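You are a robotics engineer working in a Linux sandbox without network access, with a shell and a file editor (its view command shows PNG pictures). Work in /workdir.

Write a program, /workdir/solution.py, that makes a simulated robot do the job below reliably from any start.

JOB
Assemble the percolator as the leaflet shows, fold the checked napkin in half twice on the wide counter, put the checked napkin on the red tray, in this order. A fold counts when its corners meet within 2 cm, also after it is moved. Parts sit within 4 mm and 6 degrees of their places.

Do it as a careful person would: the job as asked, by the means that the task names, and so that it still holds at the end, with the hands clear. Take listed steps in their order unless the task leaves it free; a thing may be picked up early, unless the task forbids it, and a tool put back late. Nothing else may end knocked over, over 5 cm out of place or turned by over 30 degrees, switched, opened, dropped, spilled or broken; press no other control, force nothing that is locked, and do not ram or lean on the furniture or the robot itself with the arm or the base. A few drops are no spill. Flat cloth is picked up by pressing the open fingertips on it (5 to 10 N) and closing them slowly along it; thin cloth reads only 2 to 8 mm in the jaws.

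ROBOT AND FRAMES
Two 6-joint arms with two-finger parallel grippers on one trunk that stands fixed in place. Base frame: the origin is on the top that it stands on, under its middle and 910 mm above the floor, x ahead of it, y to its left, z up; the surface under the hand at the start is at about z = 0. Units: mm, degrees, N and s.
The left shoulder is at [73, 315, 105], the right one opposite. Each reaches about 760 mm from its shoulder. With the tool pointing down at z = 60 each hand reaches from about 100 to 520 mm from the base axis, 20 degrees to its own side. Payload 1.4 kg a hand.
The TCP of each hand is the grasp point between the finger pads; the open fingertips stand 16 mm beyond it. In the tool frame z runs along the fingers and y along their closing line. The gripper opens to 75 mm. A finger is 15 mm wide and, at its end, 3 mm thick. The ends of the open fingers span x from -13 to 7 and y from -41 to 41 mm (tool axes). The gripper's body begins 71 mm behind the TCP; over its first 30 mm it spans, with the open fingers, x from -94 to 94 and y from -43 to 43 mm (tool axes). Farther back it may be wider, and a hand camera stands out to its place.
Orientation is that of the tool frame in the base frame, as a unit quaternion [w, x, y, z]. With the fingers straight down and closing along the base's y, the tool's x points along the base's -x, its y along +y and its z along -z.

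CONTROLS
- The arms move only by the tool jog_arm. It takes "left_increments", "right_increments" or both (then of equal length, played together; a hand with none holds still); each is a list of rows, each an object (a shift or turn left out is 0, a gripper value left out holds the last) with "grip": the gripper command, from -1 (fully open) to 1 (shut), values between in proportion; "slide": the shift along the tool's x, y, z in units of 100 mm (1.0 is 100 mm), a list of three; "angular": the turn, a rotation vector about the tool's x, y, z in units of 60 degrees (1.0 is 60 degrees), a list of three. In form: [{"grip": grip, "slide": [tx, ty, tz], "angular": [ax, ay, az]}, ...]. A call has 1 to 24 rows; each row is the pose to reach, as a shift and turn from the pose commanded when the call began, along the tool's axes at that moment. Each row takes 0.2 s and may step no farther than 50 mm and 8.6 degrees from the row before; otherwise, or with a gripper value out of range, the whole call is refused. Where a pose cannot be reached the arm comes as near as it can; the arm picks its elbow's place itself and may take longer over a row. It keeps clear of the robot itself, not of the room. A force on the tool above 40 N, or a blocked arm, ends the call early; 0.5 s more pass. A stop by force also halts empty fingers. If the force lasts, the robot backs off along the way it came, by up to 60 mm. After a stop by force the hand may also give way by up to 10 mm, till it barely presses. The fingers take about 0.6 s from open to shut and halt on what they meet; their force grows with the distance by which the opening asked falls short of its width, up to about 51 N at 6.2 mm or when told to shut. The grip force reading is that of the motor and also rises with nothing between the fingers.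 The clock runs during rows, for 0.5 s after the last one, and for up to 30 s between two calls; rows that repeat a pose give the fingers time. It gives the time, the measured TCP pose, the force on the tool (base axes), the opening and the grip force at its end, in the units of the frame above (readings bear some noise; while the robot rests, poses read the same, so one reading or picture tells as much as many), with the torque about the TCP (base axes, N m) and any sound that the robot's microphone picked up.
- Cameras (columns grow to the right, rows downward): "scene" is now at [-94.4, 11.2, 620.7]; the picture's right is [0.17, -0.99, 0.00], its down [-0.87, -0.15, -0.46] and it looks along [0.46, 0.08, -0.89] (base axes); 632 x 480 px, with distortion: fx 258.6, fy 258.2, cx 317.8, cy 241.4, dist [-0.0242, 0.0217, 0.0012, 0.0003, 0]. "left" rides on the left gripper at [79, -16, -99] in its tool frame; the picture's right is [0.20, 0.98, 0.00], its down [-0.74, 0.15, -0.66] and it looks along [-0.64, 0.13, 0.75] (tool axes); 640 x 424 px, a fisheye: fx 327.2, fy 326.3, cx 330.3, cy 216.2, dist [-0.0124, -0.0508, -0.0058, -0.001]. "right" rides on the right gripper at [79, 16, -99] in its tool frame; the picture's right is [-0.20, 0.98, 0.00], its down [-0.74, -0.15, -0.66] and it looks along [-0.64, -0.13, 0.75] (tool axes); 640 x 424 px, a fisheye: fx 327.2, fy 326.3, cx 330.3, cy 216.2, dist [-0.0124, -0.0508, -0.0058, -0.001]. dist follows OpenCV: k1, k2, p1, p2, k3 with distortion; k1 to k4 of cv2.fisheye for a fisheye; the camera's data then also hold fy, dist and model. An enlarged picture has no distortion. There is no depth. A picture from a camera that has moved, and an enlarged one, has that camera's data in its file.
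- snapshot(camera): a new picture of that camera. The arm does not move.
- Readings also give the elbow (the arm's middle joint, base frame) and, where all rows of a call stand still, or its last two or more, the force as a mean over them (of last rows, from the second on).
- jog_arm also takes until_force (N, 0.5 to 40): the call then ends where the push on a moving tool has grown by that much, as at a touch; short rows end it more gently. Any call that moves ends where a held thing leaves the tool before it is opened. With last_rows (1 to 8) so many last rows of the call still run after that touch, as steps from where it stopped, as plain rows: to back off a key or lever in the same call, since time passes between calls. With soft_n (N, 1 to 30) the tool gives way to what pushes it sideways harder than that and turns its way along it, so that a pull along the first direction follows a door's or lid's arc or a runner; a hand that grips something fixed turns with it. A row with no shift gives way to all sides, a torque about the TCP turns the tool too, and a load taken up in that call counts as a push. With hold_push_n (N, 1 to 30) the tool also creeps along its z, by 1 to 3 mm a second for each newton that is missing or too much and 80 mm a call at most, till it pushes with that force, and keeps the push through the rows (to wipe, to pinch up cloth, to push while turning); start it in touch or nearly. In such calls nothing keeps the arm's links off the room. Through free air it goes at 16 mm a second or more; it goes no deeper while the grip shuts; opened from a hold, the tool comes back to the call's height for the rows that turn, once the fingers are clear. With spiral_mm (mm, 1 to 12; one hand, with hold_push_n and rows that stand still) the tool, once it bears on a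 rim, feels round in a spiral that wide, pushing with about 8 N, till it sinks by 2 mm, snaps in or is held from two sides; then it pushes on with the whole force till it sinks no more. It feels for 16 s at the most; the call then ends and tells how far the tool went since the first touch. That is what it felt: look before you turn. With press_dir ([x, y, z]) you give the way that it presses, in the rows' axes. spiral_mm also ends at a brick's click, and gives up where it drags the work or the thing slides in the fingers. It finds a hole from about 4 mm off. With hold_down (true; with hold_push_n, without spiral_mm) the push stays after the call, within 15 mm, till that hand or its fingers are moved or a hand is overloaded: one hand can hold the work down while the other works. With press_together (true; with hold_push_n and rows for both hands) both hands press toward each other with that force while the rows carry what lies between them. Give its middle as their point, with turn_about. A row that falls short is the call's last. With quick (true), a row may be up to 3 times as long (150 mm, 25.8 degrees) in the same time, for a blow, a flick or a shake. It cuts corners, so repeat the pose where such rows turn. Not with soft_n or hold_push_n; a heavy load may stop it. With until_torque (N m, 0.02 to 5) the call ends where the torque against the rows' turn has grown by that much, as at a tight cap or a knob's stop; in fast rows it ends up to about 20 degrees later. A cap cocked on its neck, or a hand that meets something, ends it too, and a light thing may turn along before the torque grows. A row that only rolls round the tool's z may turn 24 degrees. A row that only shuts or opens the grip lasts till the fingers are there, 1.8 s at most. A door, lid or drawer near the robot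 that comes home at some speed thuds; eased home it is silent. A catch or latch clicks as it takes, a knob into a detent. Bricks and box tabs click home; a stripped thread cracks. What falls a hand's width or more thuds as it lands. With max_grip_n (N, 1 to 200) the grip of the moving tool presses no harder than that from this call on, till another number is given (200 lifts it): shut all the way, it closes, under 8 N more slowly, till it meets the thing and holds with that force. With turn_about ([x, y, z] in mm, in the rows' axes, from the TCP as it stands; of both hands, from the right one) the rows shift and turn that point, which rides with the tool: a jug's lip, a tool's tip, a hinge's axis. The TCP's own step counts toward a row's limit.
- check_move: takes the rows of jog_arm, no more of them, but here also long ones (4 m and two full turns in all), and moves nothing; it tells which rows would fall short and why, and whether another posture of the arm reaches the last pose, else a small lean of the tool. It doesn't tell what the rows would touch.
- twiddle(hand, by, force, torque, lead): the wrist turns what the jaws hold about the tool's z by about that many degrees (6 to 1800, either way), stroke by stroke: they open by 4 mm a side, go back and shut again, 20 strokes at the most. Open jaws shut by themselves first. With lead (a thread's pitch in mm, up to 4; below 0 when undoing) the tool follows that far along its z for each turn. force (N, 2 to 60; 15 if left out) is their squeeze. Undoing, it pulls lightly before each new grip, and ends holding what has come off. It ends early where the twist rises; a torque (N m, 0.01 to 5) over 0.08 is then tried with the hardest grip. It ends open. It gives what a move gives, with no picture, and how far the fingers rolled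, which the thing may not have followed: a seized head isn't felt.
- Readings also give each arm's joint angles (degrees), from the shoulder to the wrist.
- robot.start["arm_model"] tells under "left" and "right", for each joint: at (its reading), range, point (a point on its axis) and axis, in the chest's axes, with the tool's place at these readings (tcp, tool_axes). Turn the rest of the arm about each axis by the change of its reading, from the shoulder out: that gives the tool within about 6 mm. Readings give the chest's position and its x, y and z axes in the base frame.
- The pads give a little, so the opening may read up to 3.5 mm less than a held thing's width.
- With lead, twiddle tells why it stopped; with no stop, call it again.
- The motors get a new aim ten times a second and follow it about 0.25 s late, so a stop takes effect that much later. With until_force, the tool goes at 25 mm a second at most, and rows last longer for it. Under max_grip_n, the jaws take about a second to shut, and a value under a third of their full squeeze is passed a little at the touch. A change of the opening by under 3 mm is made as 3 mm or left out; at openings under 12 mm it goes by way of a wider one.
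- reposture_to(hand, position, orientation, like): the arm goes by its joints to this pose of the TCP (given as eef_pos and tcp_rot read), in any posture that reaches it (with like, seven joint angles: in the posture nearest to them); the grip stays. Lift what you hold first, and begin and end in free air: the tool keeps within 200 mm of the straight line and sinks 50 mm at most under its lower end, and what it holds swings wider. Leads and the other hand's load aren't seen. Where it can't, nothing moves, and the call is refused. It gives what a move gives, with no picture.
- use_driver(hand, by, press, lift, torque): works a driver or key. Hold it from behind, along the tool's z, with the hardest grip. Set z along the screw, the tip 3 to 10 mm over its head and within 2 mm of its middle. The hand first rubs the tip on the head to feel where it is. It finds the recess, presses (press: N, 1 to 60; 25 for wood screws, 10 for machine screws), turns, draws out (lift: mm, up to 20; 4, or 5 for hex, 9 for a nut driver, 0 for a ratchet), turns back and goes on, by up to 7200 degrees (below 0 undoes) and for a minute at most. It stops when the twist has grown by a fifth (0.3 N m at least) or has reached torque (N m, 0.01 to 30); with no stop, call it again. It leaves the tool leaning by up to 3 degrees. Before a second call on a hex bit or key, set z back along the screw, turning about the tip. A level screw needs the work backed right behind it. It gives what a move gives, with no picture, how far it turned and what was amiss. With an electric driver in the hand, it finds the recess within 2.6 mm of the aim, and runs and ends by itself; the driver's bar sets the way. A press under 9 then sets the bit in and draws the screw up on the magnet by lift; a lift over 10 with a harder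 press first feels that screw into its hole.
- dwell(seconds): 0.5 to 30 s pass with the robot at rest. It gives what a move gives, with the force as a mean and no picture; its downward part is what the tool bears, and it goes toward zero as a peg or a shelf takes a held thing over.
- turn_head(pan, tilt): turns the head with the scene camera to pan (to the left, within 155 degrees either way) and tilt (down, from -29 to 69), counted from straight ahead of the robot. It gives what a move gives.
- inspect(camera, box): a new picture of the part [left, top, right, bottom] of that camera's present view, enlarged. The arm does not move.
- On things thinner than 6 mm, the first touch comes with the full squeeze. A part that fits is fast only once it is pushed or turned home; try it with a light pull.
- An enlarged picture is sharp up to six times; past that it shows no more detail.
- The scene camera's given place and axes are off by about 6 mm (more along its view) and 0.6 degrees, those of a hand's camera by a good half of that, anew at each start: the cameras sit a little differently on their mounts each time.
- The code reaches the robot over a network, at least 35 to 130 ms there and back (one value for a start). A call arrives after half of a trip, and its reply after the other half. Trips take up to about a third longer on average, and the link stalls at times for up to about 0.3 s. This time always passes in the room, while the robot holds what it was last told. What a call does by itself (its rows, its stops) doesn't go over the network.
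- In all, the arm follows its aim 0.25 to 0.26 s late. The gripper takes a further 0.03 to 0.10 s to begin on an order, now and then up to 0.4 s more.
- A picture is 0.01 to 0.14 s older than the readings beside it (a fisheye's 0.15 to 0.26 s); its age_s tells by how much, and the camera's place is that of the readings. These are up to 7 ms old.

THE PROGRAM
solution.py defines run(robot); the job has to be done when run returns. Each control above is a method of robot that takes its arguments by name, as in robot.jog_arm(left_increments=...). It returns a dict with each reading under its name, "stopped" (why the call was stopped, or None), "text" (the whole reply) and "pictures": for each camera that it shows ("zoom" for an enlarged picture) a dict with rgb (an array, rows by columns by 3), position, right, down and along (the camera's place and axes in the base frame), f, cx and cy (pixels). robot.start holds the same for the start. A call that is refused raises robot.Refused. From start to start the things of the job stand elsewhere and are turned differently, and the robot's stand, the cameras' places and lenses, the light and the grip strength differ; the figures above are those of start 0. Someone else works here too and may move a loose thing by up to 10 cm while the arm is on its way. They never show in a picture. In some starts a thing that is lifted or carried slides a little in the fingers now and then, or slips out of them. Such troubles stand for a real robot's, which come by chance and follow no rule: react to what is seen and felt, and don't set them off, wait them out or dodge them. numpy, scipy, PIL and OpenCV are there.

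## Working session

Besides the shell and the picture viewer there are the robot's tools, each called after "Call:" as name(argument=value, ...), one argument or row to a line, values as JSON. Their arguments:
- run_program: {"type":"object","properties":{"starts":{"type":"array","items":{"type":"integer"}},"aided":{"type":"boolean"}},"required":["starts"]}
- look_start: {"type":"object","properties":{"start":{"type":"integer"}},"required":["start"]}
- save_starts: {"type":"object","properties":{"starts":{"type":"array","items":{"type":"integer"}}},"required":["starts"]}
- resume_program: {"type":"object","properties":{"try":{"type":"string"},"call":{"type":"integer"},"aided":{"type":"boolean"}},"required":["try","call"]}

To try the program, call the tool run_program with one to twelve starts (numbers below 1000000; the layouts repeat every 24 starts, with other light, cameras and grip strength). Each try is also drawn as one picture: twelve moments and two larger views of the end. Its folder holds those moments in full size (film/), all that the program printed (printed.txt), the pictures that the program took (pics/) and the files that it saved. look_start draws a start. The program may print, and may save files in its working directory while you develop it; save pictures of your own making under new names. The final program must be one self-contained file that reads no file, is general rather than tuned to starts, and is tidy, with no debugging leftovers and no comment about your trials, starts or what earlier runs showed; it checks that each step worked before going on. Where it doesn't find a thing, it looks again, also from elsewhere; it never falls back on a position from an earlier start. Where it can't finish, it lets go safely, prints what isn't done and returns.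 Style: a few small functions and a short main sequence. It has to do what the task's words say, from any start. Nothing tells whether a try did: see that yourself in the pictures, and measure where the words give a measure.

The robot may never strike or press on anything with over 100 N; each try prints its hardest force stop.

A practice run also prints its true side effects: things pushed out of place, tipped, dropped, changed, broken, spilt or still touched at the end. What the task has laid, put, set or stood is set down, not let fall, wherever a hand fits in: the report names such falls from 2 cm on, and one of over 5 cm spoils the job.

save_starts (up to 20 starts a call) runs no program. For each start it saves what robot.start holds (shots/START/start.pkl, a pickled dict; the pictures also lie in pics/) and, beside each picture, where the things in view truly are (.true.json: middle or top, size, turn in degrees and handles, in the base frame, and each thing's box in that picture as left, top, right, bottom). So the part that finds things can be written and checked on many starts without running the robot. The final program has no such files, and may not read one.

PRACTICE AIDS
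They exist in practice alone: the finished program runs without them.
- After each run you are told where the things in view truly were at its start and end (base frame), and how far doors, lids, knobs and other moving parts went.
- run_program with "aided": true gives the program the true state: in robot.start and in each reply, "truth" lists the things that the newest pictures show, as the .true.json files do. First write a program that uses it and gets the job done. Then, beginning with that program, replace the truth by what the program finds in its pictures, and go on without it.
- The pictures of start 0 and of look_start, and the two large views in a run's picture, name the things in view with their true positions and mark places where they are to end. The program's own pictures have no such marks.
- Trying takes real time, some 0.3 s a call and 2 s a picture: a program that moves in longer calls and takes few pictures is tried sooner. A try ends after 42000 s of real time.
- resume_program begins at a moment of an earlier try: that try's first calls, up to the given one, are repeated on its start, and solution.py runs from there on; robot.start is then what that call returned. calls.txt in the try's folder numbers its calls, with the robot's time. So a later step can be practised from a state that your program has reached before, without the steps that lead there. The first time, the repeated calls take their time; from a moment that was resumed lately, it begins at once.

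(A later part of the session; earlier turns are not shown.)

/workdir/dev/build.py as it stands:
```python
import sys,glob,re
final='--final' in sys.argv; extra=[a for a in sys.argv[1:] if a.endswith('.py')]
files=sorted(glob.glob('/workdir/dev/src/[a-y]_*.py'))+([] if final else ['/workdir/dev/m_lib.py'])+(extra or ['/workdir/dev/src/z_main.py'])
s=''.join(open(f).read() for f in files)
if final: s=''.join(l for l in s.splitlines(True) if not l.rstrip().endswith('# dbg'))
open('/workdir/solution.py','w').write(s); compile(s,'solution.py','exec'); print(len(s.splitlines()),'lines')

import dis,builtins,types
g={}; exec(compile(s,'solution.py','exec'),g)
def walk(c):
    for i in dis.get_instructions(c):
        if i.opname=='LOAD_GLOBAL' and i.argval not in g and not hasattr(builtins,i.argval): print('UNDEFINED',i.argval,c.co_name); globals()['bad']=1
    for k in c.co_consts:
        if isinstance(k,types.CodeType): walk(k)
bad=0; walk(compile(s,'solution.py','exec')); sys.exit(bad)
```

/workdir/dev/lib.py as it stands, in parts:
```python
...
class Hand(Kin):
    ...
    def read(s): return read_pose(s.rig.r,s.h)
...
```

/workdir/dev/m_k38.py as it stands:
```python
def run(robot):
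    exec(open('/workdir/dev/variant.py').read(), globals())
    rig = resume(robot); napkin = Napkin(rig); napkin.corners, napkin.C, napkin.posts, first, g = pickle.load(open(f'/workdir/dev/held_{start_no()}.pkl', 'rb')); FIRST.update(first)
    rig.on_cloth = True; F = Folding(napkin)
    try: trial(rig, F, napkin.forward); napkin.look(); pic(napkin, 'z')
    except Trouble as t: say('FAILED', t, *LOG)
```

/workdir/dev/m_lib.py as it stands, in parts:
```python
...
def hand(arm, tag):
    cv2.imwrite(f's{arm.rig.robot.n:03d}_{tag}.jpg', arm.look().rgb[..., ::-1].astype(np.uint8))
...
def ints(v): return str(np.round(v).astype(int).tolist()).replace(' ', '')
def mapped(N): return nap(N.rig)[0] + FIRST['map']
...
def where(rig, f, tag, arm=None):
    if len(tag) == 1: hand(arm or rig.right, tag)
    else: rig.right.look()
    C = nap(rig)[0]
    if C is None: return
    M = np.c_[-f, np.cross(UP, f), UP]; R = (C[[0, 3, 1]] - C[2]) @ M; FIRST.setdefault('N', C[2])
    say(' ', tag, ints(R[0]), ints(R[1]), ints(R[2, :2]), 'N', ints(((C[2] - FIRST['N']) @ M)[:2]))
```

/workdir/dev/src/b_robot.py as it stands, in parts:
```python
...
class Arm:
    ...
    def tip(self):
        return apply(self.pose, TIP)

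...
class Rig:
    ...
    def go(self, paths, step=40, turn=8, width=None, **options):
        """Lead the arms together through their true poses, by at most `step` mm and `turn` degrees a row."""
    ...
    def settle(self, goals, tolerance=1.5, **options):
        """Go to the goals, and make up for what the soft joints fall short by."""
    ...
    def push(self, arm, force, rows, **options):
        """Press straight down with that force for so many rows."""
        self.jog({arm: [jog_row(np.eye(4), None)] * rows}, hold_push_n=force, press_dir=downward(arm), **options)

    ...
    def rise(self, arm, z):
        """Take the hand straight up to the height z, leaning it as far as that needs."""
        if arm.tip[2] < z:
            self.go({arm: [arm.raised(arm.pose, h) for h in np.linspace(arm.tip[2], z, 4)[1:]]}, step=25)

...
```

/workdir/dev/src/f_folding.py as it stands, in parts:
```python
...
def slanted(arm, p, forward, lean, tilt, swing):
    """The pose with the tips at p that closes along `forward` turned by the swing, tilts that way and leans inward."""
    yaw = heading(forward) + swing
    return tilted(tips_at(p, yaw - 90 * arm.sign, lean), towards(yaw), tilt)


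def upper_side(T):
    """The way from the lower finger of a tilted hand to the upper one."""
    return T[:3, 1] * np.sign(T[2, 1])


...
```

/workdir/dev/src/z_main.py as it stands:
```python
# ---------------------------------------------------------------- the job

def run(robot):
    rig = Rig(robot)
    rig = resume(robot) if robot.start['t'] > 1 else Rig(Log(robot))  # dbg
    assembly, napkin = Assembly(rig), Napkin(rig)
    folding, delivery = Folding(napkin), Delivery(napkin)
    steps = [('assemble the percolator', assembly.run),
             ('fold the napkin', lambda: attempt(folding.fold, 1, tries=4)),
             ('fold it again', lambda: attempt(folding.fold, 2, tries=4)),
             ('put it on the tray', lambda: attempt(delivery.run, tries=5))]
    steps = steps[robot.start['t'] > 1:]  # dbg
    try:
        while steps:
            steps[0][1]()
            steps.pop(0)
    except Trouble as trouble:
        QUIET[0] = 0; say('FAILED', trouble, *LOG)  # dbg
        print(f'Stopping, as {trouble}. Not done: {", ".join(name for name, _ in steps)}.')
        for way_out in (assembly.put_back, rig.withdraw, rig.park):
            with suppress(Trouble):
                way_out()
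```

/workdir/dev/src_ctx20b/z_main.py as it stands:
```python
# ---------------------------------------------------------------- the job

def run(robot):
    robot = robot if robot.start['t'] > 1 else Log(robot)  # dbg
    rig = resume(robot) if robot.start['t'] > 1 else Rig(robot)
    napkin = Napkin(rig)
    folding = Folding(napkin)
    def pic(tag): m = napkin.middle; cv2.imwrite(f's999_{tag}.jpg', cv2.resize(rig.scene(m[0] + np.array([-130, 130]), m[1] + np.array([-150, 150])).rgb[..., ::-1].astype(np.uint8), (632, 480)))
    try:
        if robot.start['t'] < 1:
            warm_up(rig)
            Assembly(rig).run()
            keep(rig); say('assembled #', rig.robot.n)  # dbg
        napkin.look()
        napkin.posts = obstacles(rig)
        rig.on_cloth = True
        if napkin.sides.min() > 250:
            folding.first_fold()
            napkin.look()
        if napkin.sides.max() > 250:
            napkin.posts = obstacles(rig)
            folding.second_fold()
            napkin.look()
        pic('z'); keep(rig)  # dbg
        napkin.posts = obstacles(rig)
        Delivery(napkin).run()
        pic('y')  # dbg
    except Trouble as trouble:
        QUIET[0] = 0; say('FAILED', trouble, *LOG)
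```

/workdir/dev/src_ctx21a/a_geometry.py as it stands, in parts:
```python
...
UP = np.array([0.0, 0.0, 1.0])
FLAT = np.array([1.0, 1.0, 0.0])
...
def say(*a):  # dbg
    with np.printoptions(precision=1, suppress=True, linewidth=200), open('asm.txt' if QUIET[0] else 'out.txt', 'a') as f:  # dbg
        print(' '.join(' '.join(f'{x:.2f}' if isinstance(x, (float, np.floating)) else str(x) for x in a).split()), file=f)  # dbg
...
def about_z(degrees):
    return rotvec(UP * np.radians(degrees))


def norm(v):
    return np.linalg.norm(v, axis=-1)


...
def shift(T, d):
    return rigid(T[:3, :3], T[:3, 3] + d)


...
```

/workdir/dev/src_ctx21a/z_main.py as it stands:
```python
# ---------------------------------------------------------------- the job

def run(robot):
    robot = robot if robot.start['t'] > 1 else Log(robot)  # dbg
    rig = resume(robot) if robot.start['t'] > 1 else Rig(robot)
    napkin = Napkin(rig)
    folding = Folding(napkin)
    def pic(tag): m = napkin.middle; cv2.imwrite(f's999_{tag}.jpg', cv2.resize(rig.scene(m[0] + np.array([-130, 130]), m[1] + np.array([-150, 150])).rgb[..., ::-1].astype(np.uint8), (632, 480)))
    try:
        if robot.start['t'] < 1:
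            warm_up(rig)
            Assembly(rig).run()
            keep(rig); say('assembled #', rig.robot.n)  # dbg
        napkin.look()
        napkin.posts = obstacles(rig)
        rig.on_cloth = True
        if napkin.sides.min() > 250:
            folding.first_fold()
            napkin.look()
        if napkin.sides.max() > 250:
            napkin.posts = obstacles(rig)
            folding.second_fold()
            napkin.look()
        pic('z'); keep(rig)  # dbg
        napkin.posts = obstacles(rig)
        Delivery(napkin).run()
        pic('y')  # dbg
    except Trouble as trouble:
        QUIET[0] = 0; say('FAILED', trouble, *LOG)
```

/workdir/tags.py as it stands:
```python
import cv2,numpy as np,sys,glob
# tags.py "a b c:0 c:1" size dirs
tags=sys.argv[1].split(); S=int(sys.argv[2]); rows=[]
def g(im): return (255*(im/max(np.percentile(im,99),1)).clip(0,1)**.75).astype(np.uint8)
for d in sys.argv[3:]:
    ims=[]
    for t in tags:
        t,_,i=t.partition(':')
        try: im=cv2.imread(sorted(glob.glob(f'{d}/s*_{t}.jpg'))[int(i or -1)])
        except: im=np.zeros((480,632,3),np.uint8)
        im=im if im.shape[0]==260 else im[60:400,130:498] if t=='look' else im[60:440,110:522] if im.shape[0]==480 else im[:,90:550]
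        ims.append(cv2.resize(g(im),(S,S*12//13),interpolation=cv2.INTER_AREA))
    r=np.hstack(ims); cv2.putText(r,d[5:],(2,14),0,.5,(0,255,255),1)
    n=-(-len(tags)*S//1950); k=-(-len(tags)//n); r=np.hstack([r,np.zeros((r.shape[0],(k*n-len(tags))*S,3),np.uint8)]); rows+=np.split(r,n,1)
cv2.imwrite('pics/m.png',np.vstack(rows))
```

Call:
resume_program(
  try="157_start162",
  call=333,
  aided=true,
)

```text
start 162: the program ran to its end; ended at 466 s after 20 calls; force stops 0; side effects: none; picture: runs/158_start162/film.png
truly, at the start (base frame, mm): percolator middle [439.0, 66.0, 58.0], turned 9.0 degrees; pump stem middle [260.0, 223.0, 56.0], turned -161.0 degrees; coil spring middle [303.0, 296.0, 12.0], turned -161.0 degrees; coffee strainer middle [381.0, 257.0, 22.0], turned -161.0 degrees; spreader disc middle [339.0, 382.0, 10.0], turned -161.0 degrees; percolator lid middle [224.0, 335.0, 24.0], turned -161.0 degrees; checked napkin middle [376.0, -256.0, 0.0], its own corners [[175.0, -107.0, 1.0], [229.0, -446.0, 1.0], [568.0, -398.0, 1.0], [513.0, -60.0, 1.0]], 100% lying open; wide counter top [400.0, 20.0, 0.0], turned -90.0 degrees; red tray top [297.0, 299.0, 4.0], turned -161.0 degrees; red tray middle [297.0, 299.0, 6.0], turned -161.0 degrees; microwave door middle [481.0, -543.0, 144.0], turned to 0.0 degrees (shut 0.0, open 100.0); microwave time dial middle [236.0, -518.0, 149.0], turned to 0.0 degrees (shut 0.0, open 330.0); microwave stop button middle [258.0, -527.0, 47.0], slid to -0.0 (shut 0.0, open 2.0); percolator leaflet middle [680.0, 210.0, 133.0], turned -99.0 degrees; microwave start button middle [214.0, -527.0, 47.0], slid to -0.0 (shut 0.0, open 2.0); splint basket middle [630.0, 630.0, 43.0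], turned -180.0 degrees
truly, at the end (base frame, mm): percolator middle [439.0, 65.0, 58.0], turned 9.0 degrees; percolator lid middle [449.0, 66.0, 129.0], turned 108.0 degrees; checked napkin middle [322.0, -219.0, 5.0], its own corners [[261.0, -298.0, 21.0], [263.0, -298.0, 1.0], [253.0, -297.0, 1.0], [261.0, -297.0, 16.0]], 26% lying open; wide counter top [400.0, 20.0, 0.0], turned -90.0 degrees; red tray top [298.0, 299.0, 4.0], turned -161.0 degrees; microwave time dial middle [236.0, -518.0, 149.0], turned to 0.0 degrees (shut 0.0, open 330.0); microwave door middle [481.0, -543.0, 144.0], turned to 0.0 degrees (shut 0.0, open 100.0); red tray middle [298.0, 299.0, 6.0], turned -161.0 degrees; microwave stop button middle [258.0, -527.0, 47.0], slid to -0.0 (shut 0.0, open 2.0); microwave start button middle [214.0, -527.0, 47.0], slid to -0.0 (shut 0.0, open 2.0); glass dish middle [425.0, -728.0, 296.0], turned 180.0 degrees
truly, parts that move: microwave door turns from 0 (shut) to 100 (open) degrees: 0 at the start, 0 to 0 on the way, 0 at the end; microwave time dial turns from 0 (shut) to 330 (open) degrees: 0 at the start, 0 to 0 on the way, 0 at the end; microwave stop button slides from 0 (shut) to 2 (open) mm: -0 at the start, -0 to -0 on the way, -0 at the end; microwave start button slides from 0 (shut) to 2 (open) mm: -0 at the start, -0 to -0 on the way, -0 at the end; microwave turntable turns from 0 (shut) to 90 (open) degrees: 0 at the start, 0 to 0 on the way, 0 at the end; toaster cancel button slides from 0 (shut) to 2 (open) mm: -0 at the start, -0 to -0 on the way, -0 at the end; toaster browning dial turns from 0 (shut) to 250 (open) degrees: 100 at the start, 100 to 100 on the way, 100 at the end
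```

```bash
cd /workdir; cat runs/158_*/out.txt; python3 tags.py "p:0 p:1 p:2 p:3 p:4 p:5 p:6 p:7 p:8 z" 380 runs/158_*
```

```text
resumed with stored state
p [-27,-1,23] [-29,-5,15] [-10,0] N [0,0]
p [-27,-1,22] [-29,-5,13] [-10,0] N [0,-1]
2.40
p [-27,-2,20] [-28,-7,12] [-10,-1] N [0,-4]
14.40 [-1,-4,-1] [1,5,-2]
p [-26,-4,21] [-28,-7,12] [-10,-1] N [0,-5]
p [-26,-3,21] [-28,-7,13] [-10,-1] N [0,-8]
p [-25,-2,21] [-27,-6,13] [-9,-1] N [-3,-19]
2.40
p [-28,1,23] [-22,1,13] [-10,0] N [-3,-20]
14.40 [0,-11,-2] [0,0,0]
p [-36,12,28] [-33,7,24] [-10,0] N [-3,-20]
p [-8,-1,20] [-8,0,15] [-10,0] N [-3,-20]
look [ 331. -215.] -3 [160. 169.] gaps 20 22 5 10 15 17 [[2,0],[4,0],[-7,0],[1,1]] z 33 # 19
```

View /workdir/pics/m.png

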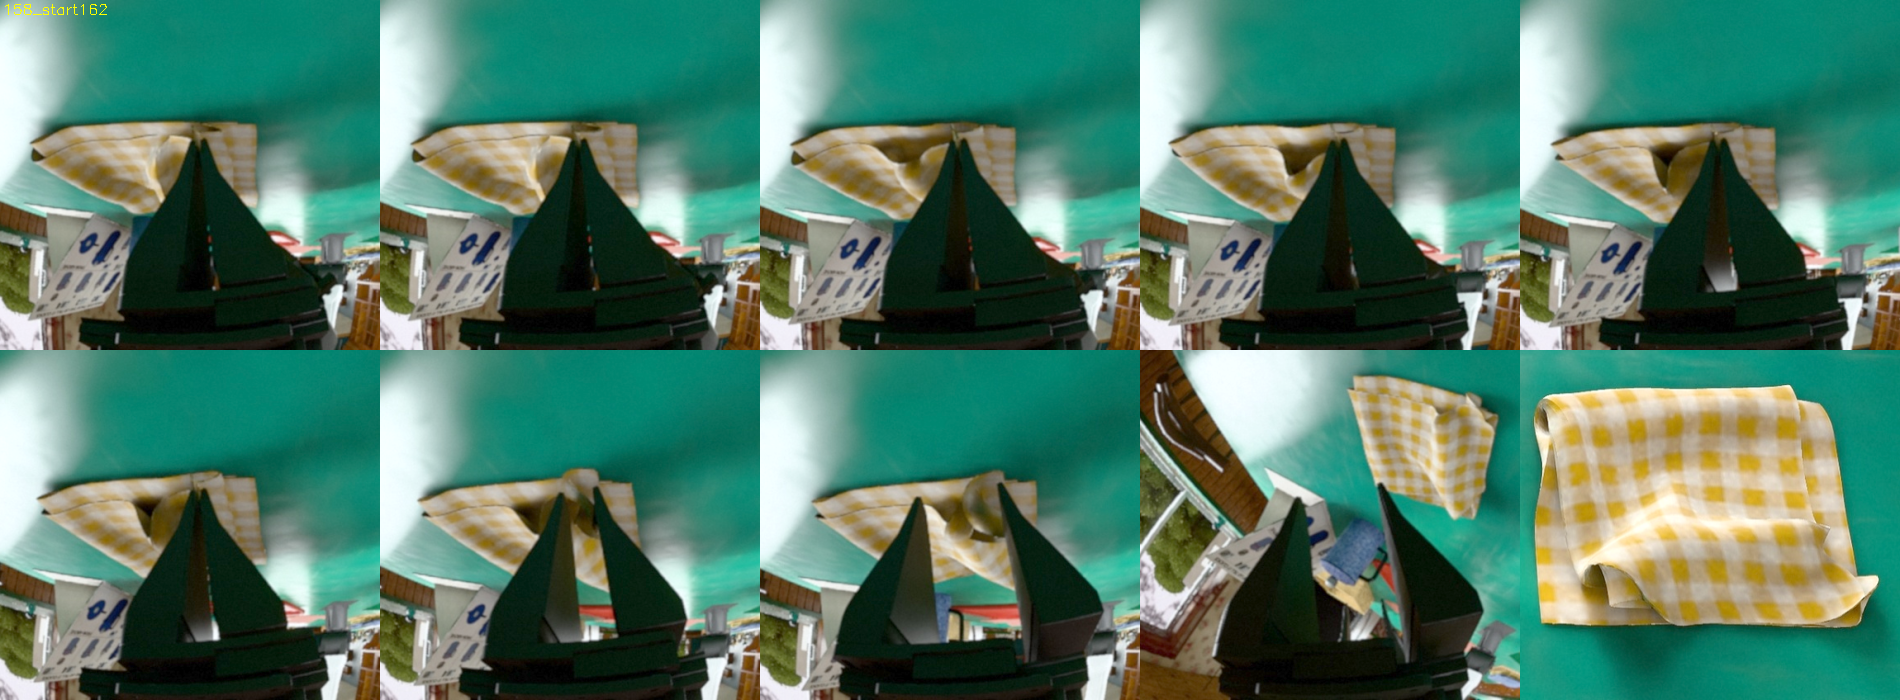

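```bash
cd /workdir && cat > dev/variant.py <<'E'
def trial(rig, F, forward):
    L, R = rig.arms; left = np.cross(UP, forward); N = F.napkin
    say('span', norm(L.tip - R.tip))
    goals = {L: shift(L.pose, -left * 8), R: shift(R.pose, left * 14)}
    for k in range(2): rig.settle(goals, 2, step=8); say('span', norm(L.tip - R.tip))
    where(rig, forward, 'p'); hand(L, 'p')
    opened = shift(L.pose, 9 * upper_side(L.pose)); t = L.tip
    rig.go({L: opened}, step=4, width=20); say(ints(L.tip - t)); hand(L, 'p')
    out = about_z(125) @ forward
    rig.go({L: [shift(opened, out * 45), shift(opened, out * 55 + UP * 40)]}, step=10); hand(L, 'p'); where(rig, forward, 'p')
    p = R.tip * FLAT + forward * 35 + left * 65
    rig.go({L: [slanted(L, p + UP * z, forward, 30, 20, 0) for z in (70, 30)]}, step=15, width=0)
    rig.push(L, 4, 8, hold_down=True); say('pin', L.tip[2]); where(rig, forward, 'p')
    opened = shift(R.pose, 9 * upper_side(R.pose)); t = R.tip
    rig.go({R: opened}, step=4, width=20); where(rig, forward, 'p')
    out = about_z(-145) @ forward
    rig.go({R: [shift(opened, out * 45), shift(opened, out * 50 + UP * 30)]}, step=10); where(rig, forward, 'p')
    say('depth', ints((mapped(N)[0] - t) @ np.c_[-forward, left]))
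    rig.go({L: shift(L.pose, UP * 45)}, step=15); where(rig, forward, 'p')
    for a in rig.arms: rig.rise(a, 160)
E
python3 dev/build.py dev/m_k38.py
```

```text
1769 lines
UNDEFINED trial run
```

Call:
resume_program(
  try="157_start162",
  call=333,
  aided=true,
)

```text
start 162: the program ran to its end; ended at 459 s after 26 calls; force stops 0; side effects: none; picture: runs/159_start162/film.png
truly, at the start (base frame, mm): percolator middle [439.0, 66.0, 58.0], turned 9.0 degrees; pump stem middle [260.0, 223.0, 56.0], turned -161.0 degrees; coil spring middle [303.0, 296.0, 12.0], turned -161.0 degrees; coffee strainer middle [381.0, 257.0, 22.0], turned -161.0 degrees; spreader disc middle [339.0, 382.0, 10.0], turned -161.0 degrees; percolator lid middle [224.0, 335.0, 24.0], turned -161.0 degrees; checked napkin middle [376.0, -256.0, 0.0], its own corners [[175.0, -107.0, 1.0], [229.0, -446.0, 1.0], [568.0, -398.0, 1.0], [513.0, -60.0, 1.0]], 100% lying open; wide counter top [400.0, 20.0, 0.0], turned -90.0 degrees; red tray top [297.0, 299.0, 4.0], turned -161.0 degrees; red tray middle [297.0, 299.0, 6.0], turned -161.0 degrees; microwave door middle [481.0, -543.0, 144.0], turned to 0.0 degrees (shut 0.0, open 100.0); microwave time dial middle [236.0, -518.0, 149.0], turned to 0.0 degrees (shut 0.0, open 330.0); microwave stop button middle [258.0, -527.0, 47.0], slid to -0.0 (shut 0.0, open 2.0); percolator leaflet middle [680.0, 210.0, 133.0], turned -99.0 degrees; microwave start button middle [214.0, -527.0, 47.0], slid to -0.0 (shut 0.0, open 2.0); splint basket middle [630.0, 630.0, 43.0], turned -180.0 degrees
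truly, at the end (base frame, mm): percolator middle [439.0, 65.0, 58.0], turned 9.0 degrees; percolator lid middle [449.0, 66.0, 129.0], turned 108.0 degrees; checked napkin middle [326.0, -204.0, 6.0], its own corners [[249.0, -274.0, 22.0], [262.0, -278.0, 1.0], [251.0, -276.0, 1.0], [253.0, -266.0, 16.0]], 27% lying open; wide counter top [400.0, 20.0, 0.0], turned -90.0 degrees; red tray top [298.0, 299.0, 4.0], turned -161.0 degrees; microwave time dial middle [236.0, -518.0, 149.0], turned to 0.0 degrees (shut 0.0, open 330.0); microwave door middle [481.0, -543.0, 144.0], turned to 0.0 degrees (shut 0.0, open 100.0); red tray middle [298.0, 299.0, 6.0], turned -161.0 degrees; microwave stop button middle [258.0, -527.0, 47.0], slid to -0.0 (shut 0.0, open 2.0); microwave start button middle [214.0, -527.0, 47.0], slid to -0.0 (shut 0.0, open 2.0); glass dish middle [425.0, -728.0, 296.0], turned 180.0 degrees
truly, parts that move: microwave door turns from 0 (shut) to 100 (open) degrees: 0 at the start, 0 to 0 on the way, 0 at the end; microwave time dial turns from 0 (shut) to 330 (open) degrees: 0 at the start, 0 to 0 on the way, 0 at the end; microwave stop button slides from 0 (shut) to 2 (open) mm: -0 at the start, -0 to -0 on the way, -0 at the end; microwave start button slides from 0 (shut) to 2 (open) mm: -0 at the start, -0 to -0 on the way, -0 at the end; toaster cancel button slides from 0 (shut) to 2 (open) mm: -0 at the start, -0 to -0 on the way, -0 at the end; toaster browning dial turns from 0 (shut) to 250 (open) degrees: 100 at the start, 100 to 100 on the way, 100 at the end
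```

```bash
cd /workdir; cat runs/159_*/out.txt; python3 tags.py "p:0 p:1 p:2 p:3 p:4 p:5 p:6 p:7 p:8 z" 380 runs/159_*
```

```text
resumed with stored state
span 118.35
span 108.53
span 97.91
p [-27,1,18] [-28,-4,10] [-9,-1] N [0,0]
[6,0,4]
p [-27,1,20] [-28,-4,12] [-9,-1] N [0,0]
pin 66.12
p [-27,0,20] [-29,-5,12] [-10,0] N [0,-6]
p [-21,-4,22] [-21,-1,12] [-10,0] N [0,-7]
p [2,2,21] [-1,10,15] [-11,-1] N [1,-7]
depth [30,-2]
p [2,2,21] [-1,10,15] [-11,-1] N [1,-7]
look [ 337. -197.] -2 [155. 163.] gaps 25 21 11 11 21 18 [[-5,-1],[8,-4],[-3,-3],[-1,7]] z 39 # 25
```

View /workdir/pics/m.png

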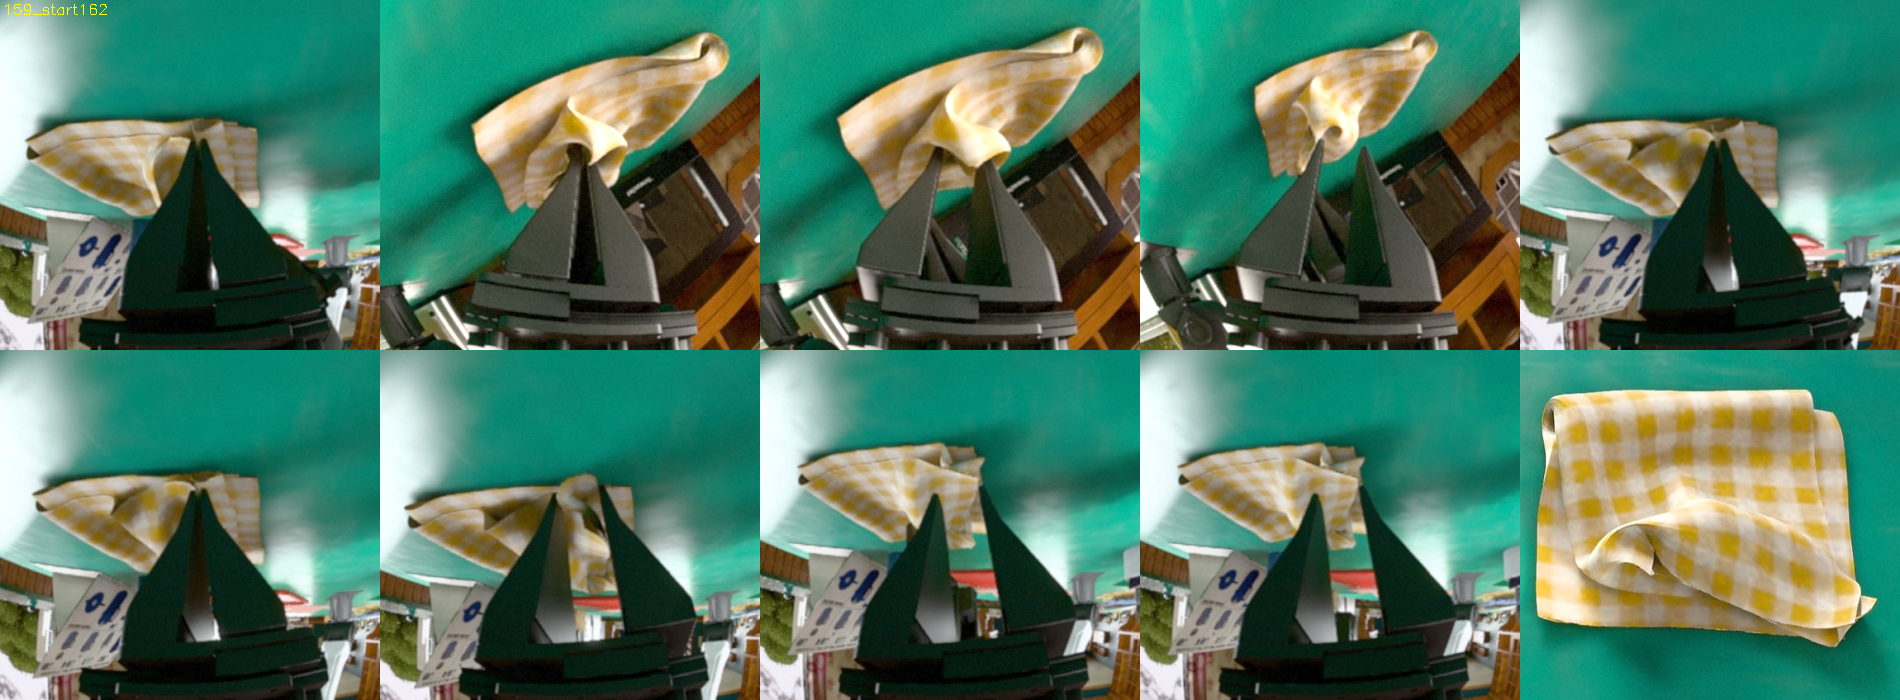

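```bash
cd /workdir && for d in runs/157_* runs/143_*; do echo ${d:14} $(grep -h '^scrape' $d/out.txt | cut -d' ' -f2-5 | tr '\n' ' ') $(grep '^held' $d/out.txt | sed -E 's/.*\]\] //; s/#.*//'); done
```

```text
156 r [6,0,(-25,5),(-22,14)] 2.30 50 l [4,-2,(-33,16),(-66,51)] 2.20 46 [23 24 22] [ 27 131 29]
157 r [7,2,(-22,4),(-22,14)] 1.30 9 r [6,1,(-22,10),(-26,23)] 2.30 50 r [6,0,(-23,10),(-25,22)] 2.30 43 l [6,1,(-31,7),(-55,36)] 0.00 15 l [5,1,(-31,4),(-52,21)] 2.00 35 [27 40 21] [ 20 145 23]
158 r [7,1,(-20,4),(-19,14)] 2.10 53 r [8,3,(-16,10),(-16,20)] 2.40 50 l [5,0,(-37,14),(-56,40)] 0.00 6 l [4,-1,(-33,4),(-53,31)] 2.10 30 [27 29 21] [ 15 126 17]
159 r [7,1,(-22,12),(-23,22)] 1.90 51 l [5,0,(-28,4),(-56,38)] 1.90 41 [24 22 21] [ 36 141 18]
160 r [6,1,(-15,10),(-20,20)] 1.90 42 l [6,-1,(-37,10),(-50,30)] 0.00 -7 l [5,-1,(-33,4),(-48,28)] 1.90 43 [30 22 20] [ 18 120 27]
161 r [5,0,(-24,3),(-34,17)] 2.00 54 l [5,-1,(-28,3),(-56,32)] 2.00 47 [28 23 22] [ 28 136 26]
162 r [5,1,(-23,12),(-24,22)] 2.40 46 l [3,-3,(-35,3),(-61,34)] 1.90 41 [27 29 23] [ 32 130 23]
163 r [6,1,(-23,11),(-22,22)] 2.20 51 l [3,1,(-30,9),(-54,39)] 2.20 43 [27 25 21] [ 30 126 15]
164 r [4,0,(-20,11),(-25,23)] 2.00 43 l [3,1,(-26,4),(-54,36)] 2.00 46 [30 23 23] [ 38 134 23]
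165
166 r [4,0,(-24,12),(-32,27)] 2.20 42 l [6,-1,(-30,7),(-64,41)] 2.00 41 [27 24 23] [ 28 135 20]
167 r [5,2,(-7,7),(-16,20)] 2.00 -5
144 r [5,0,(-29,8),(-36,22)] 1.40 48 l [4,-1,(-26,4),(-59,35)] 1.80 36 [26 19 21] [ 38 137 16]
145 r [7,4,(-21,10),(-33,22)] 1.30 12 r [6,1,(-22,11),(-24,22)] 2.00 43 l [6,-1,(-28,6),(-53,39)] 2.00 37 [23 29 21] [ 25 122 24]
146 r [5,1,(-28,9),(-33,20)] 1.60 12 r [6,1,(-15,8),(-15,17)] 2.30 39 l [3,0,(-31,4),(-60,33)] 1.60 34 [23 22 20] [ -5 129 29]
147 r [5,0,(-29,11),(-34,24)] 1.70 50 l [1,3,(-28,3),(-54,30)] 1.40 46 [25 20 20] [ 44 154 13]
148 r [5,-1,(-24,7),(-37,23)] 1.60 14 r [5,0,(-21,12),(-27,24)] 1.80 8 r [4,1,(-23,9),(-32,23)] 2.10 45 l [4,-1,(-29,4),(-52,21)] 1.80 38 [30 18 21] [ 28 113 31]
149 r [6,1,(-23,8),(-27,21)] 1.00 13 r [5,0,(-23,11),(-23,22)] 2.10 47 l [1,1,(-32,4),(-59,31)] 2.00 42 [24 21 22] [ 17 130 18]
150 r [5,0,(-22,8),(-31,22)] 1.50 13 r [6,3,(-21,12),(-18,23)] 2.20 47 l [0,-4,(-29,5),(-55,35)] 2.00 45 [21 25 23] [ 26 124 21]
151 r [6,1,(-29,9),(-37,23)] 1.50 48 l [4,0,(-24,3),(-54,32)] 1.50 35 [26 22 22] [ 37 152 16]
152 r [6,1,(-29,11),(-28,22)] 1.60 9 r [6,0,(-27,3),(-21,13)] 1.90 46 l [4,0,(-33,14),(-67,39)] 1.90 44 [20 20 20] [ 23 113 28]
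153 r [4,1,(-27,8),(-30,19)] 1.40 6 r [6,0,(-18,9),(-20,20)] 1.90 43 l [5,0,(-34,9),(-62,37)] 1.90 48 [24 20 21] [ 23 126 19]
154 r [6,2,(-24,9),(-33,22)] 1.90 48 l [6,1,(-28,8),(-61,41)] 2.20 46 [25 20 22] [ 36 142 16]
155 r [5,-1,(-31,8),(-34,20)] 1.50 41 l [3,2,(-32,3),(-70,36)] 1.80 46 [27 21 21] [ 35 151 15]
```

```bash
cd /workdir && python3 tags.py "a b c A B C" 315 runs/157_start156 runs/157_start159 runs/157_start162 runs/157_start163
```

```text
(no output)
```

View /workdir/pics/m.png

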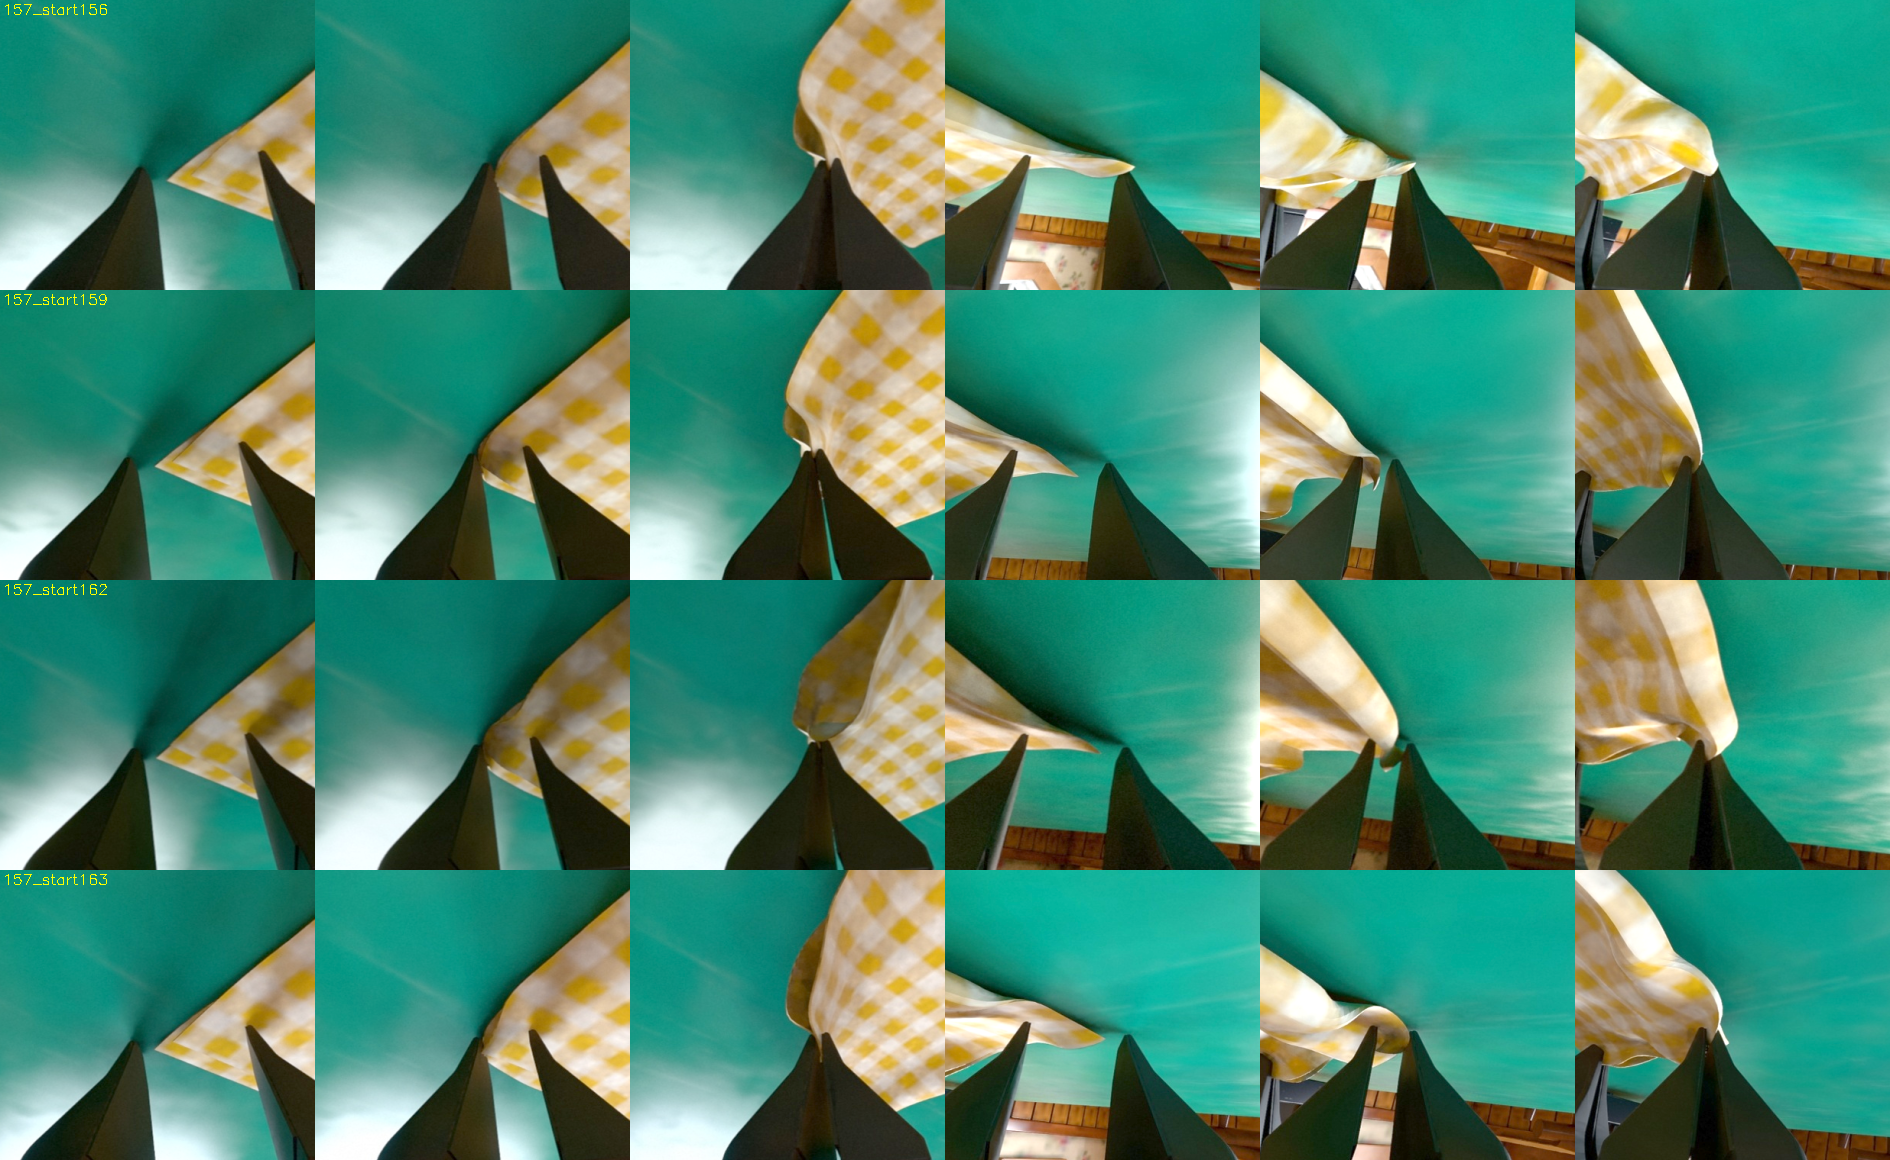

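```bash
cd /workdir && for s in 160 167; do sed -n '4,18p' runs/157_start$s/out.txt | cut -c1-170; done; python3 tags.py "look:1 o:0 o:1 e:0 look:2 look:3" 315 runs/157_start160 runs/157_start167 runs/157_start166
```

```text
look [ 313. -234.] 1 [338. 342.] gaps z 3 # 181
arr 313 -234 1 4 > 293 -234 0 19
approach right [ 313.1 -234.3] 90.59 0 62.00
touch right -2.92
slid [-19. 0. -0.] 11
look [ 298. -237.] 0 [328. 339.] gaps z 4 # 208
arr 298 -237 0 17 > 293 -234 0 19
stances [ 0. -1. 0.] [ 0. -1. 0.] 17.24
mount right [-6.3 -1.8 4.9] 0.49
NOTE None ['left hand out of reach, approached as far as the arm can: row 6 (row 6: joint 4 at its end (1 is at the shoulder); short by 6.0 mm and 2.0 degrees)']
touch left 0.60
touch right 0.62
level [13 19 -18 -26 -16 -11 14 0 0] [-12 32 17 -19 -15 36 0 13 -11 -8 20 0]
pinch 1.60 2.20
NOTE None ['left hand out of reach, approached as far as the arm can: row 3 (row 3: joint 4 at its end (1 is at the shoulder); short by 5.0 mm and 0.0 degrees)']
look [ 389. -132.] 0 [333. 332.] gaps z 2 # 198
arr 389 -132 0 -20 > 408 -147 -9 14
approach right [ 388.8 -132.3] 300.24 0 49.95
touch right -7.56
slid [ 21. -16. -24.] 3
look [ 408. -142.] -9 [317. 315.] gaps z 30 # 219
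arr 408 -142 -9 11 > 408 -147 -9 14
stances [10. -1. 0.] [ 0. -1. 0.] 26.23
mount right [-0.6 1.4 5.8] 0.06
touch left 0.97
touch right -0.91
level [-14 -23 0 -11 -16 0] [-15 22 -14 33 0 22 0]
pinch 1.90 1.90
touch left 2.54
touch right -1.33
```

View /workdir/pics/m.png

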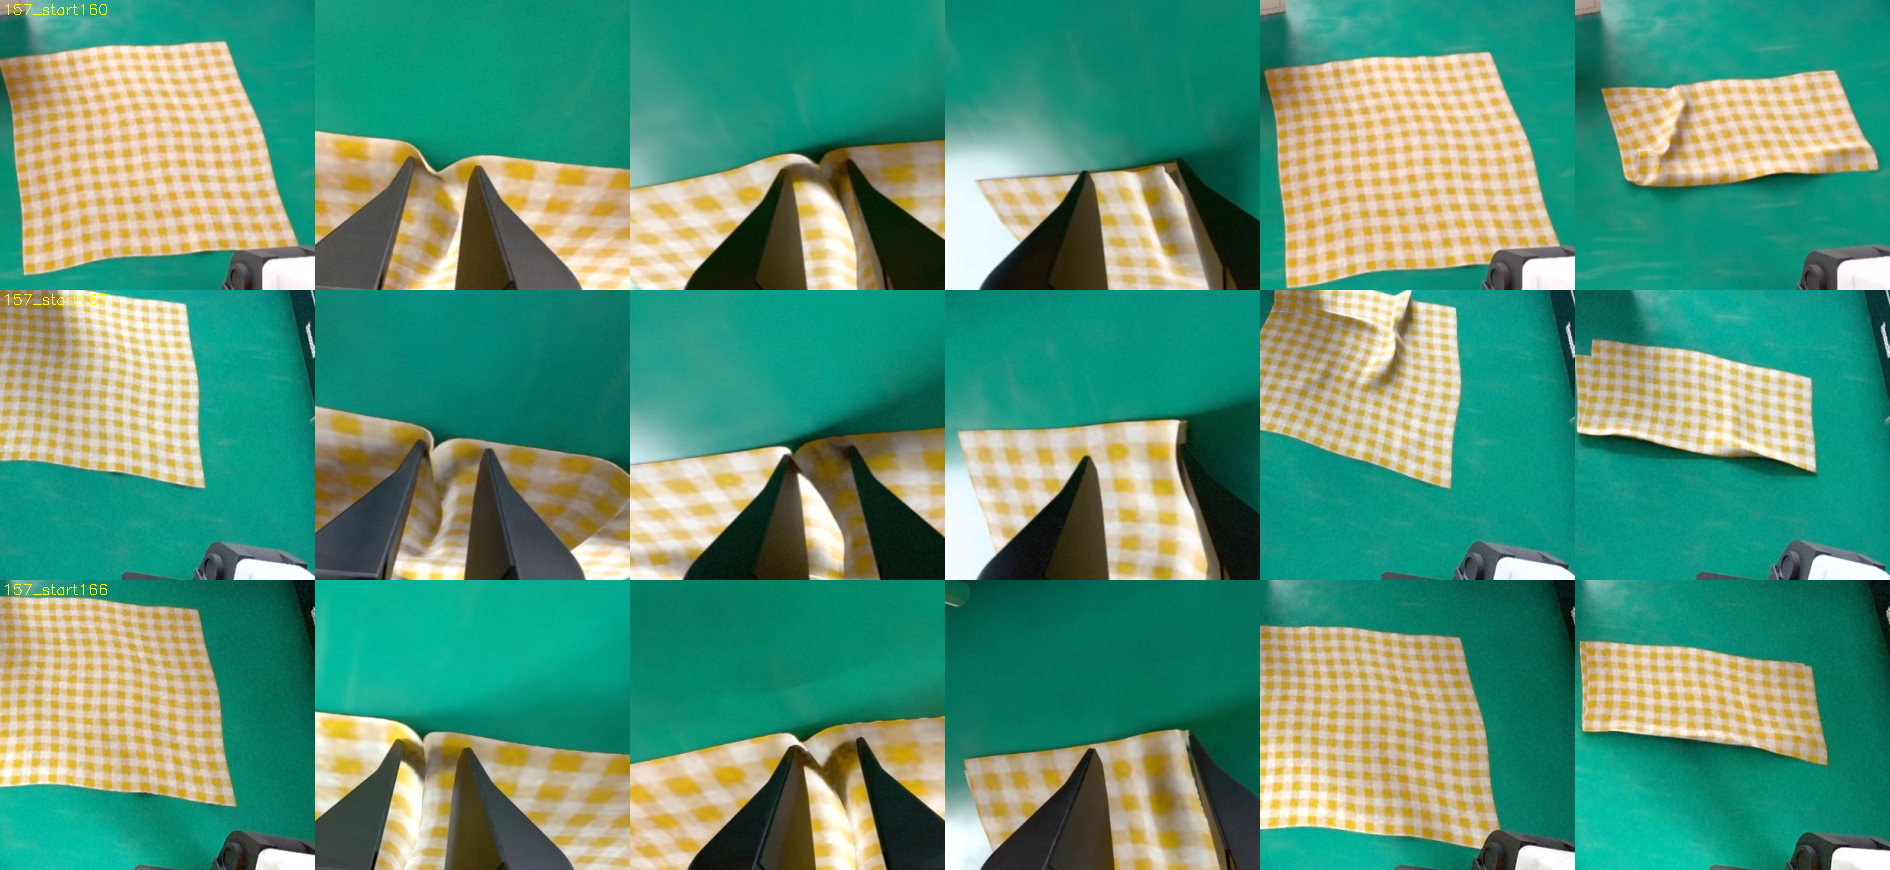

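```bash
cd /workdir && python3 - <<'E'
import glob,re
for d in sorted(glob.glob('runs/*'),key=lambda d:(int(d[5:].split('_')[0]),d)):
    if int(d[5:].split('_')[0])<100: continue
    try: L=open(d+'/out.txt').read().split('\n')
    except: continue
    i=[k for k,l in enumerate(L) if l.startswith('pinch')]
    if not i: continue
    s=[re.sub(r'[ .]+',' ',l[5:])+' z'+L[k+1].split(' z ')[-1].split()[0] for k,l in enumerate(L[:i[0]]) if l.startswith('slid')]
    nx=[l for l in L[i[0]:] if l.startswith('look')]
    g=nx[0].split('gaps')[-1].split('#')[0] if nx else ''
    try: bad=max(map(int,g.split()[:2]))>14
    except: bad=True
    if s or bad: print(d[5:].replace('start',''),*s,'|',g)
    else: print('.',end='')
E
cat dev/rooms.py | head -40
```

```text
103_1 [ 8 4 -8 ] 1 z5 [ 2 1 -5 ] 1 z5 |  8 9 [[-3,-9],[-1,-8]] z 17 
103_113 [-17 -23 5 ] 18 z4 |  10 7 [[-3,-6],[-3,-10]] z 17 
103_14 [-24 45 19 ] 29 z4 [ 3 10 12 ] 16 z4 [ 1 5 10 ] 9 z4 |  9 10 [[-7,-7],[-5,-8]] z 17 
103_2 [-19 23 17 ] 16 z4 [ 2 4 11 ] 2 z5 |  10 8 [[0,-8],[2,-9]] z 17 
103_23 [ 14 -34 -15 ] 18 z4 [-0 -2 -7 ] 4 z3 [ 0 -1 -8 ] 8 z3 |  28 13 [[-12,6],[-28,6]] z 17 
103_7 [-9 -8 21 ] 21 z3 [ 0 8 17 ] 11 z4 [-3 9 15 ] 7 z4 [-3 8 13 ] 5 z4 |  8 6 [[-2,-6],[-6,-5]] z 17 
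104_0 [ 5 20 -31 ] 31 z5 [ 6 -2 -18 ] 9 z12 |  42 25 [[0,-25],[35,-24]] z 16 
104_2 [-17 24 30 ] 33 z4 [ 3 16 24 ] 9 z4 |  10 10 [[-4,-9],[-3,-9]] z 18 
104_23 [ 15 -33 -29 ] 12 z3 [ 6 -11 -23 ] 3 z18 |  51 32 [[-6,-31],[44,-25]] z 29 
104_7 [-10 -8 35 ] 31 z5 [ 2 11 26 ] 11 z18 |  15 15 [[-8,-13],[-4,-14]] z 18 
104_8 [-41 -30 13 ] 39 z4 |  50 16 [[-4,15],[-48,14]] z 16 
108_113 |  28 25 11 7 29 23 [[7,-13],[1,15],[-4,10],[-5,-13]] z 38 
109_113 |  158 130 122 20 [[71,-109],[-82,-197]] z 39 
110_113 |  169 108 38 73 [[38,-102],[-33,-204]] z 41 
131_1 [ 21 -62 0 ] 17 z3 |  19 14 [[-3,-14],[8,-17]] z 17 
131_113 [ 1 -45 -0 ] 31 z4 |  10 11 [[-7,-9],[-3,-10]] z 17 
131_14 [-38 -13 24 ] 27 z4 |  14 11 [[-5,-10],[5,-13]] z 17 
131_2 [-80 1 -0 ] 29 z4 |  10 6 [[-2,-6],[1,-10]] z 17 
131_20 [-19 -13 24 ] 27 z5 |  7 6 [[2,-6],[-2,-7]] z 17 
131_7 [-40 -60 0 ] 52 z3 |  9 9 [[-5,-8],[0,-9]] z 17 
132_1 [ 22 -60 0 ] 22 z3 |  16 11 [[0,-11],[9,-14]] z 19 
132_113 [-41 -30 0 ] 40 z4 |  11 12 [[-8,-9],[-3,-11]] z 17 
132_14 [-100 15 0 ] 16 z4 |  12 2 [[2,-1],[-11,-4]] z 17 
132_16 [-19 -14 0 ] 18 z4 |  8 7 [[-6,-3],[-6,-5]] z 23 
.132_7 [-39 -60 -0 ] 27 z3 |  8 7 [[-1,-7],[0,-8]] z 17 
143_144 [-39 -46 -0 ] 32 z4 |  13 9 [[-3,-9],[1,-13]] z 17 
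143_145 [ -0 44 -24 ] 5 z20 |  13 12 [[-4,-11],[4,-12]] z 17 
143_146 [-80 30 -0 ] 19 z4 |  9 5 [[-1,-5],[-2,-9]] z 17 
...143_150 [-100 15 -0 ] 26 z4 |  10 12 [[-8,-9],[-2,-10]] z 17 
143_151 [-101 -0 0 ] 9 z4 |  9 9 [[-5,-8],[-5,-8]] z 17 
143_152 [-40 -61 0 ] 44 z4 |  10 7 [[4,-6],[2,-9]] z 17 
143_153 [-18 -28 0 ] 20 z4 |  10 9 [[-2,-9],[-2,-10]] z 17 
.143_155 [-39 -15 0 ] 22 z4 |  10 9 [[-7,-6],[-7,-7]] z 17 
157_156 [-19 -1 -0 ] 19 z4 |  12 10 [[-4,-9],[-6,-10]] z 17 
157_157 |  14 16 [[-10,-12],[4,-13]] z 17 
157_158 [-100 15 -0 ] 31 z4 |  10 7 [[-3,-6],[-6,-8]] z 17 
157_159 [-100 2 24 ] 43 z4 |  9 8 [[-4,-7],[-5,-8]] z 17 
157_160 [-19 0 -0 ] 11 z4 |  37 6 [[-6,1],[-37,-5]] z 24 
157_161 [-18 -30 -0 ] 25 z4 |  10 12 [[-8,-9],[0,-10]] z 17 
.157_163 [-40 1 0 ] 17 z4 |  10 12 [[-8,-9],[-3,-10]] z 17 
157_164 [ 2 -30 -0 ] 7 z3 |  8 7 [[0,-7],[0,-8]] z 17 
157_166 [-59 0 -0 ] 30 z4 |  9 10 [[-5,-9],[1,-9]] z 17 
157_167 [ 21 -16 -24 ] 3 z30 |  45 25 [[-6,-25],[36,-26]] z 16 
import sys; sys.path.insert(0,'/workdir/dev')
from lanes import *
def one(s):
    posts,tray,d=layout(s); rig=rig_of(s); L=[]; S.say=lambda *a: L.append(a)
    A=Assembly(rig); A.pot=posts[0][0]
    for part in PARTS:
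        t=[t for t in d if t['name'].endswith(part.name) and 'centre' in t]
        if t:
            with suppress(Trouble): A.choose_grasp(part,at_height(t[0]['centre'],4))
    out=f'{s} '+' '.join(f'{a[2][0]:.0f}' for a in L); L.clear()
    N=Napkin(rig); N.posts=posts; F=Folding(N)
    def stop(*a): raise Trouble()
    N.slide=stop; S.keep=stop
    N.corners=np.array([t for t in d if t['name']=='checked napkin'][0]['own_corners'])*FLAT
    with suppress(Trouble): F.first_fold()
    N.corners=np.array([[270,20,0],[270,-320,0],[440,-320,0],[440,20,0.]])
    with suppress(Trouble): F.second_fold()
    return out+' | '+' | '.join(' '.join(map(str,a[4:])) for a in L)
if __name__=='__main__':
    with Pool(2) as p: print('\n'.join(p.map(one,range(24))))
```

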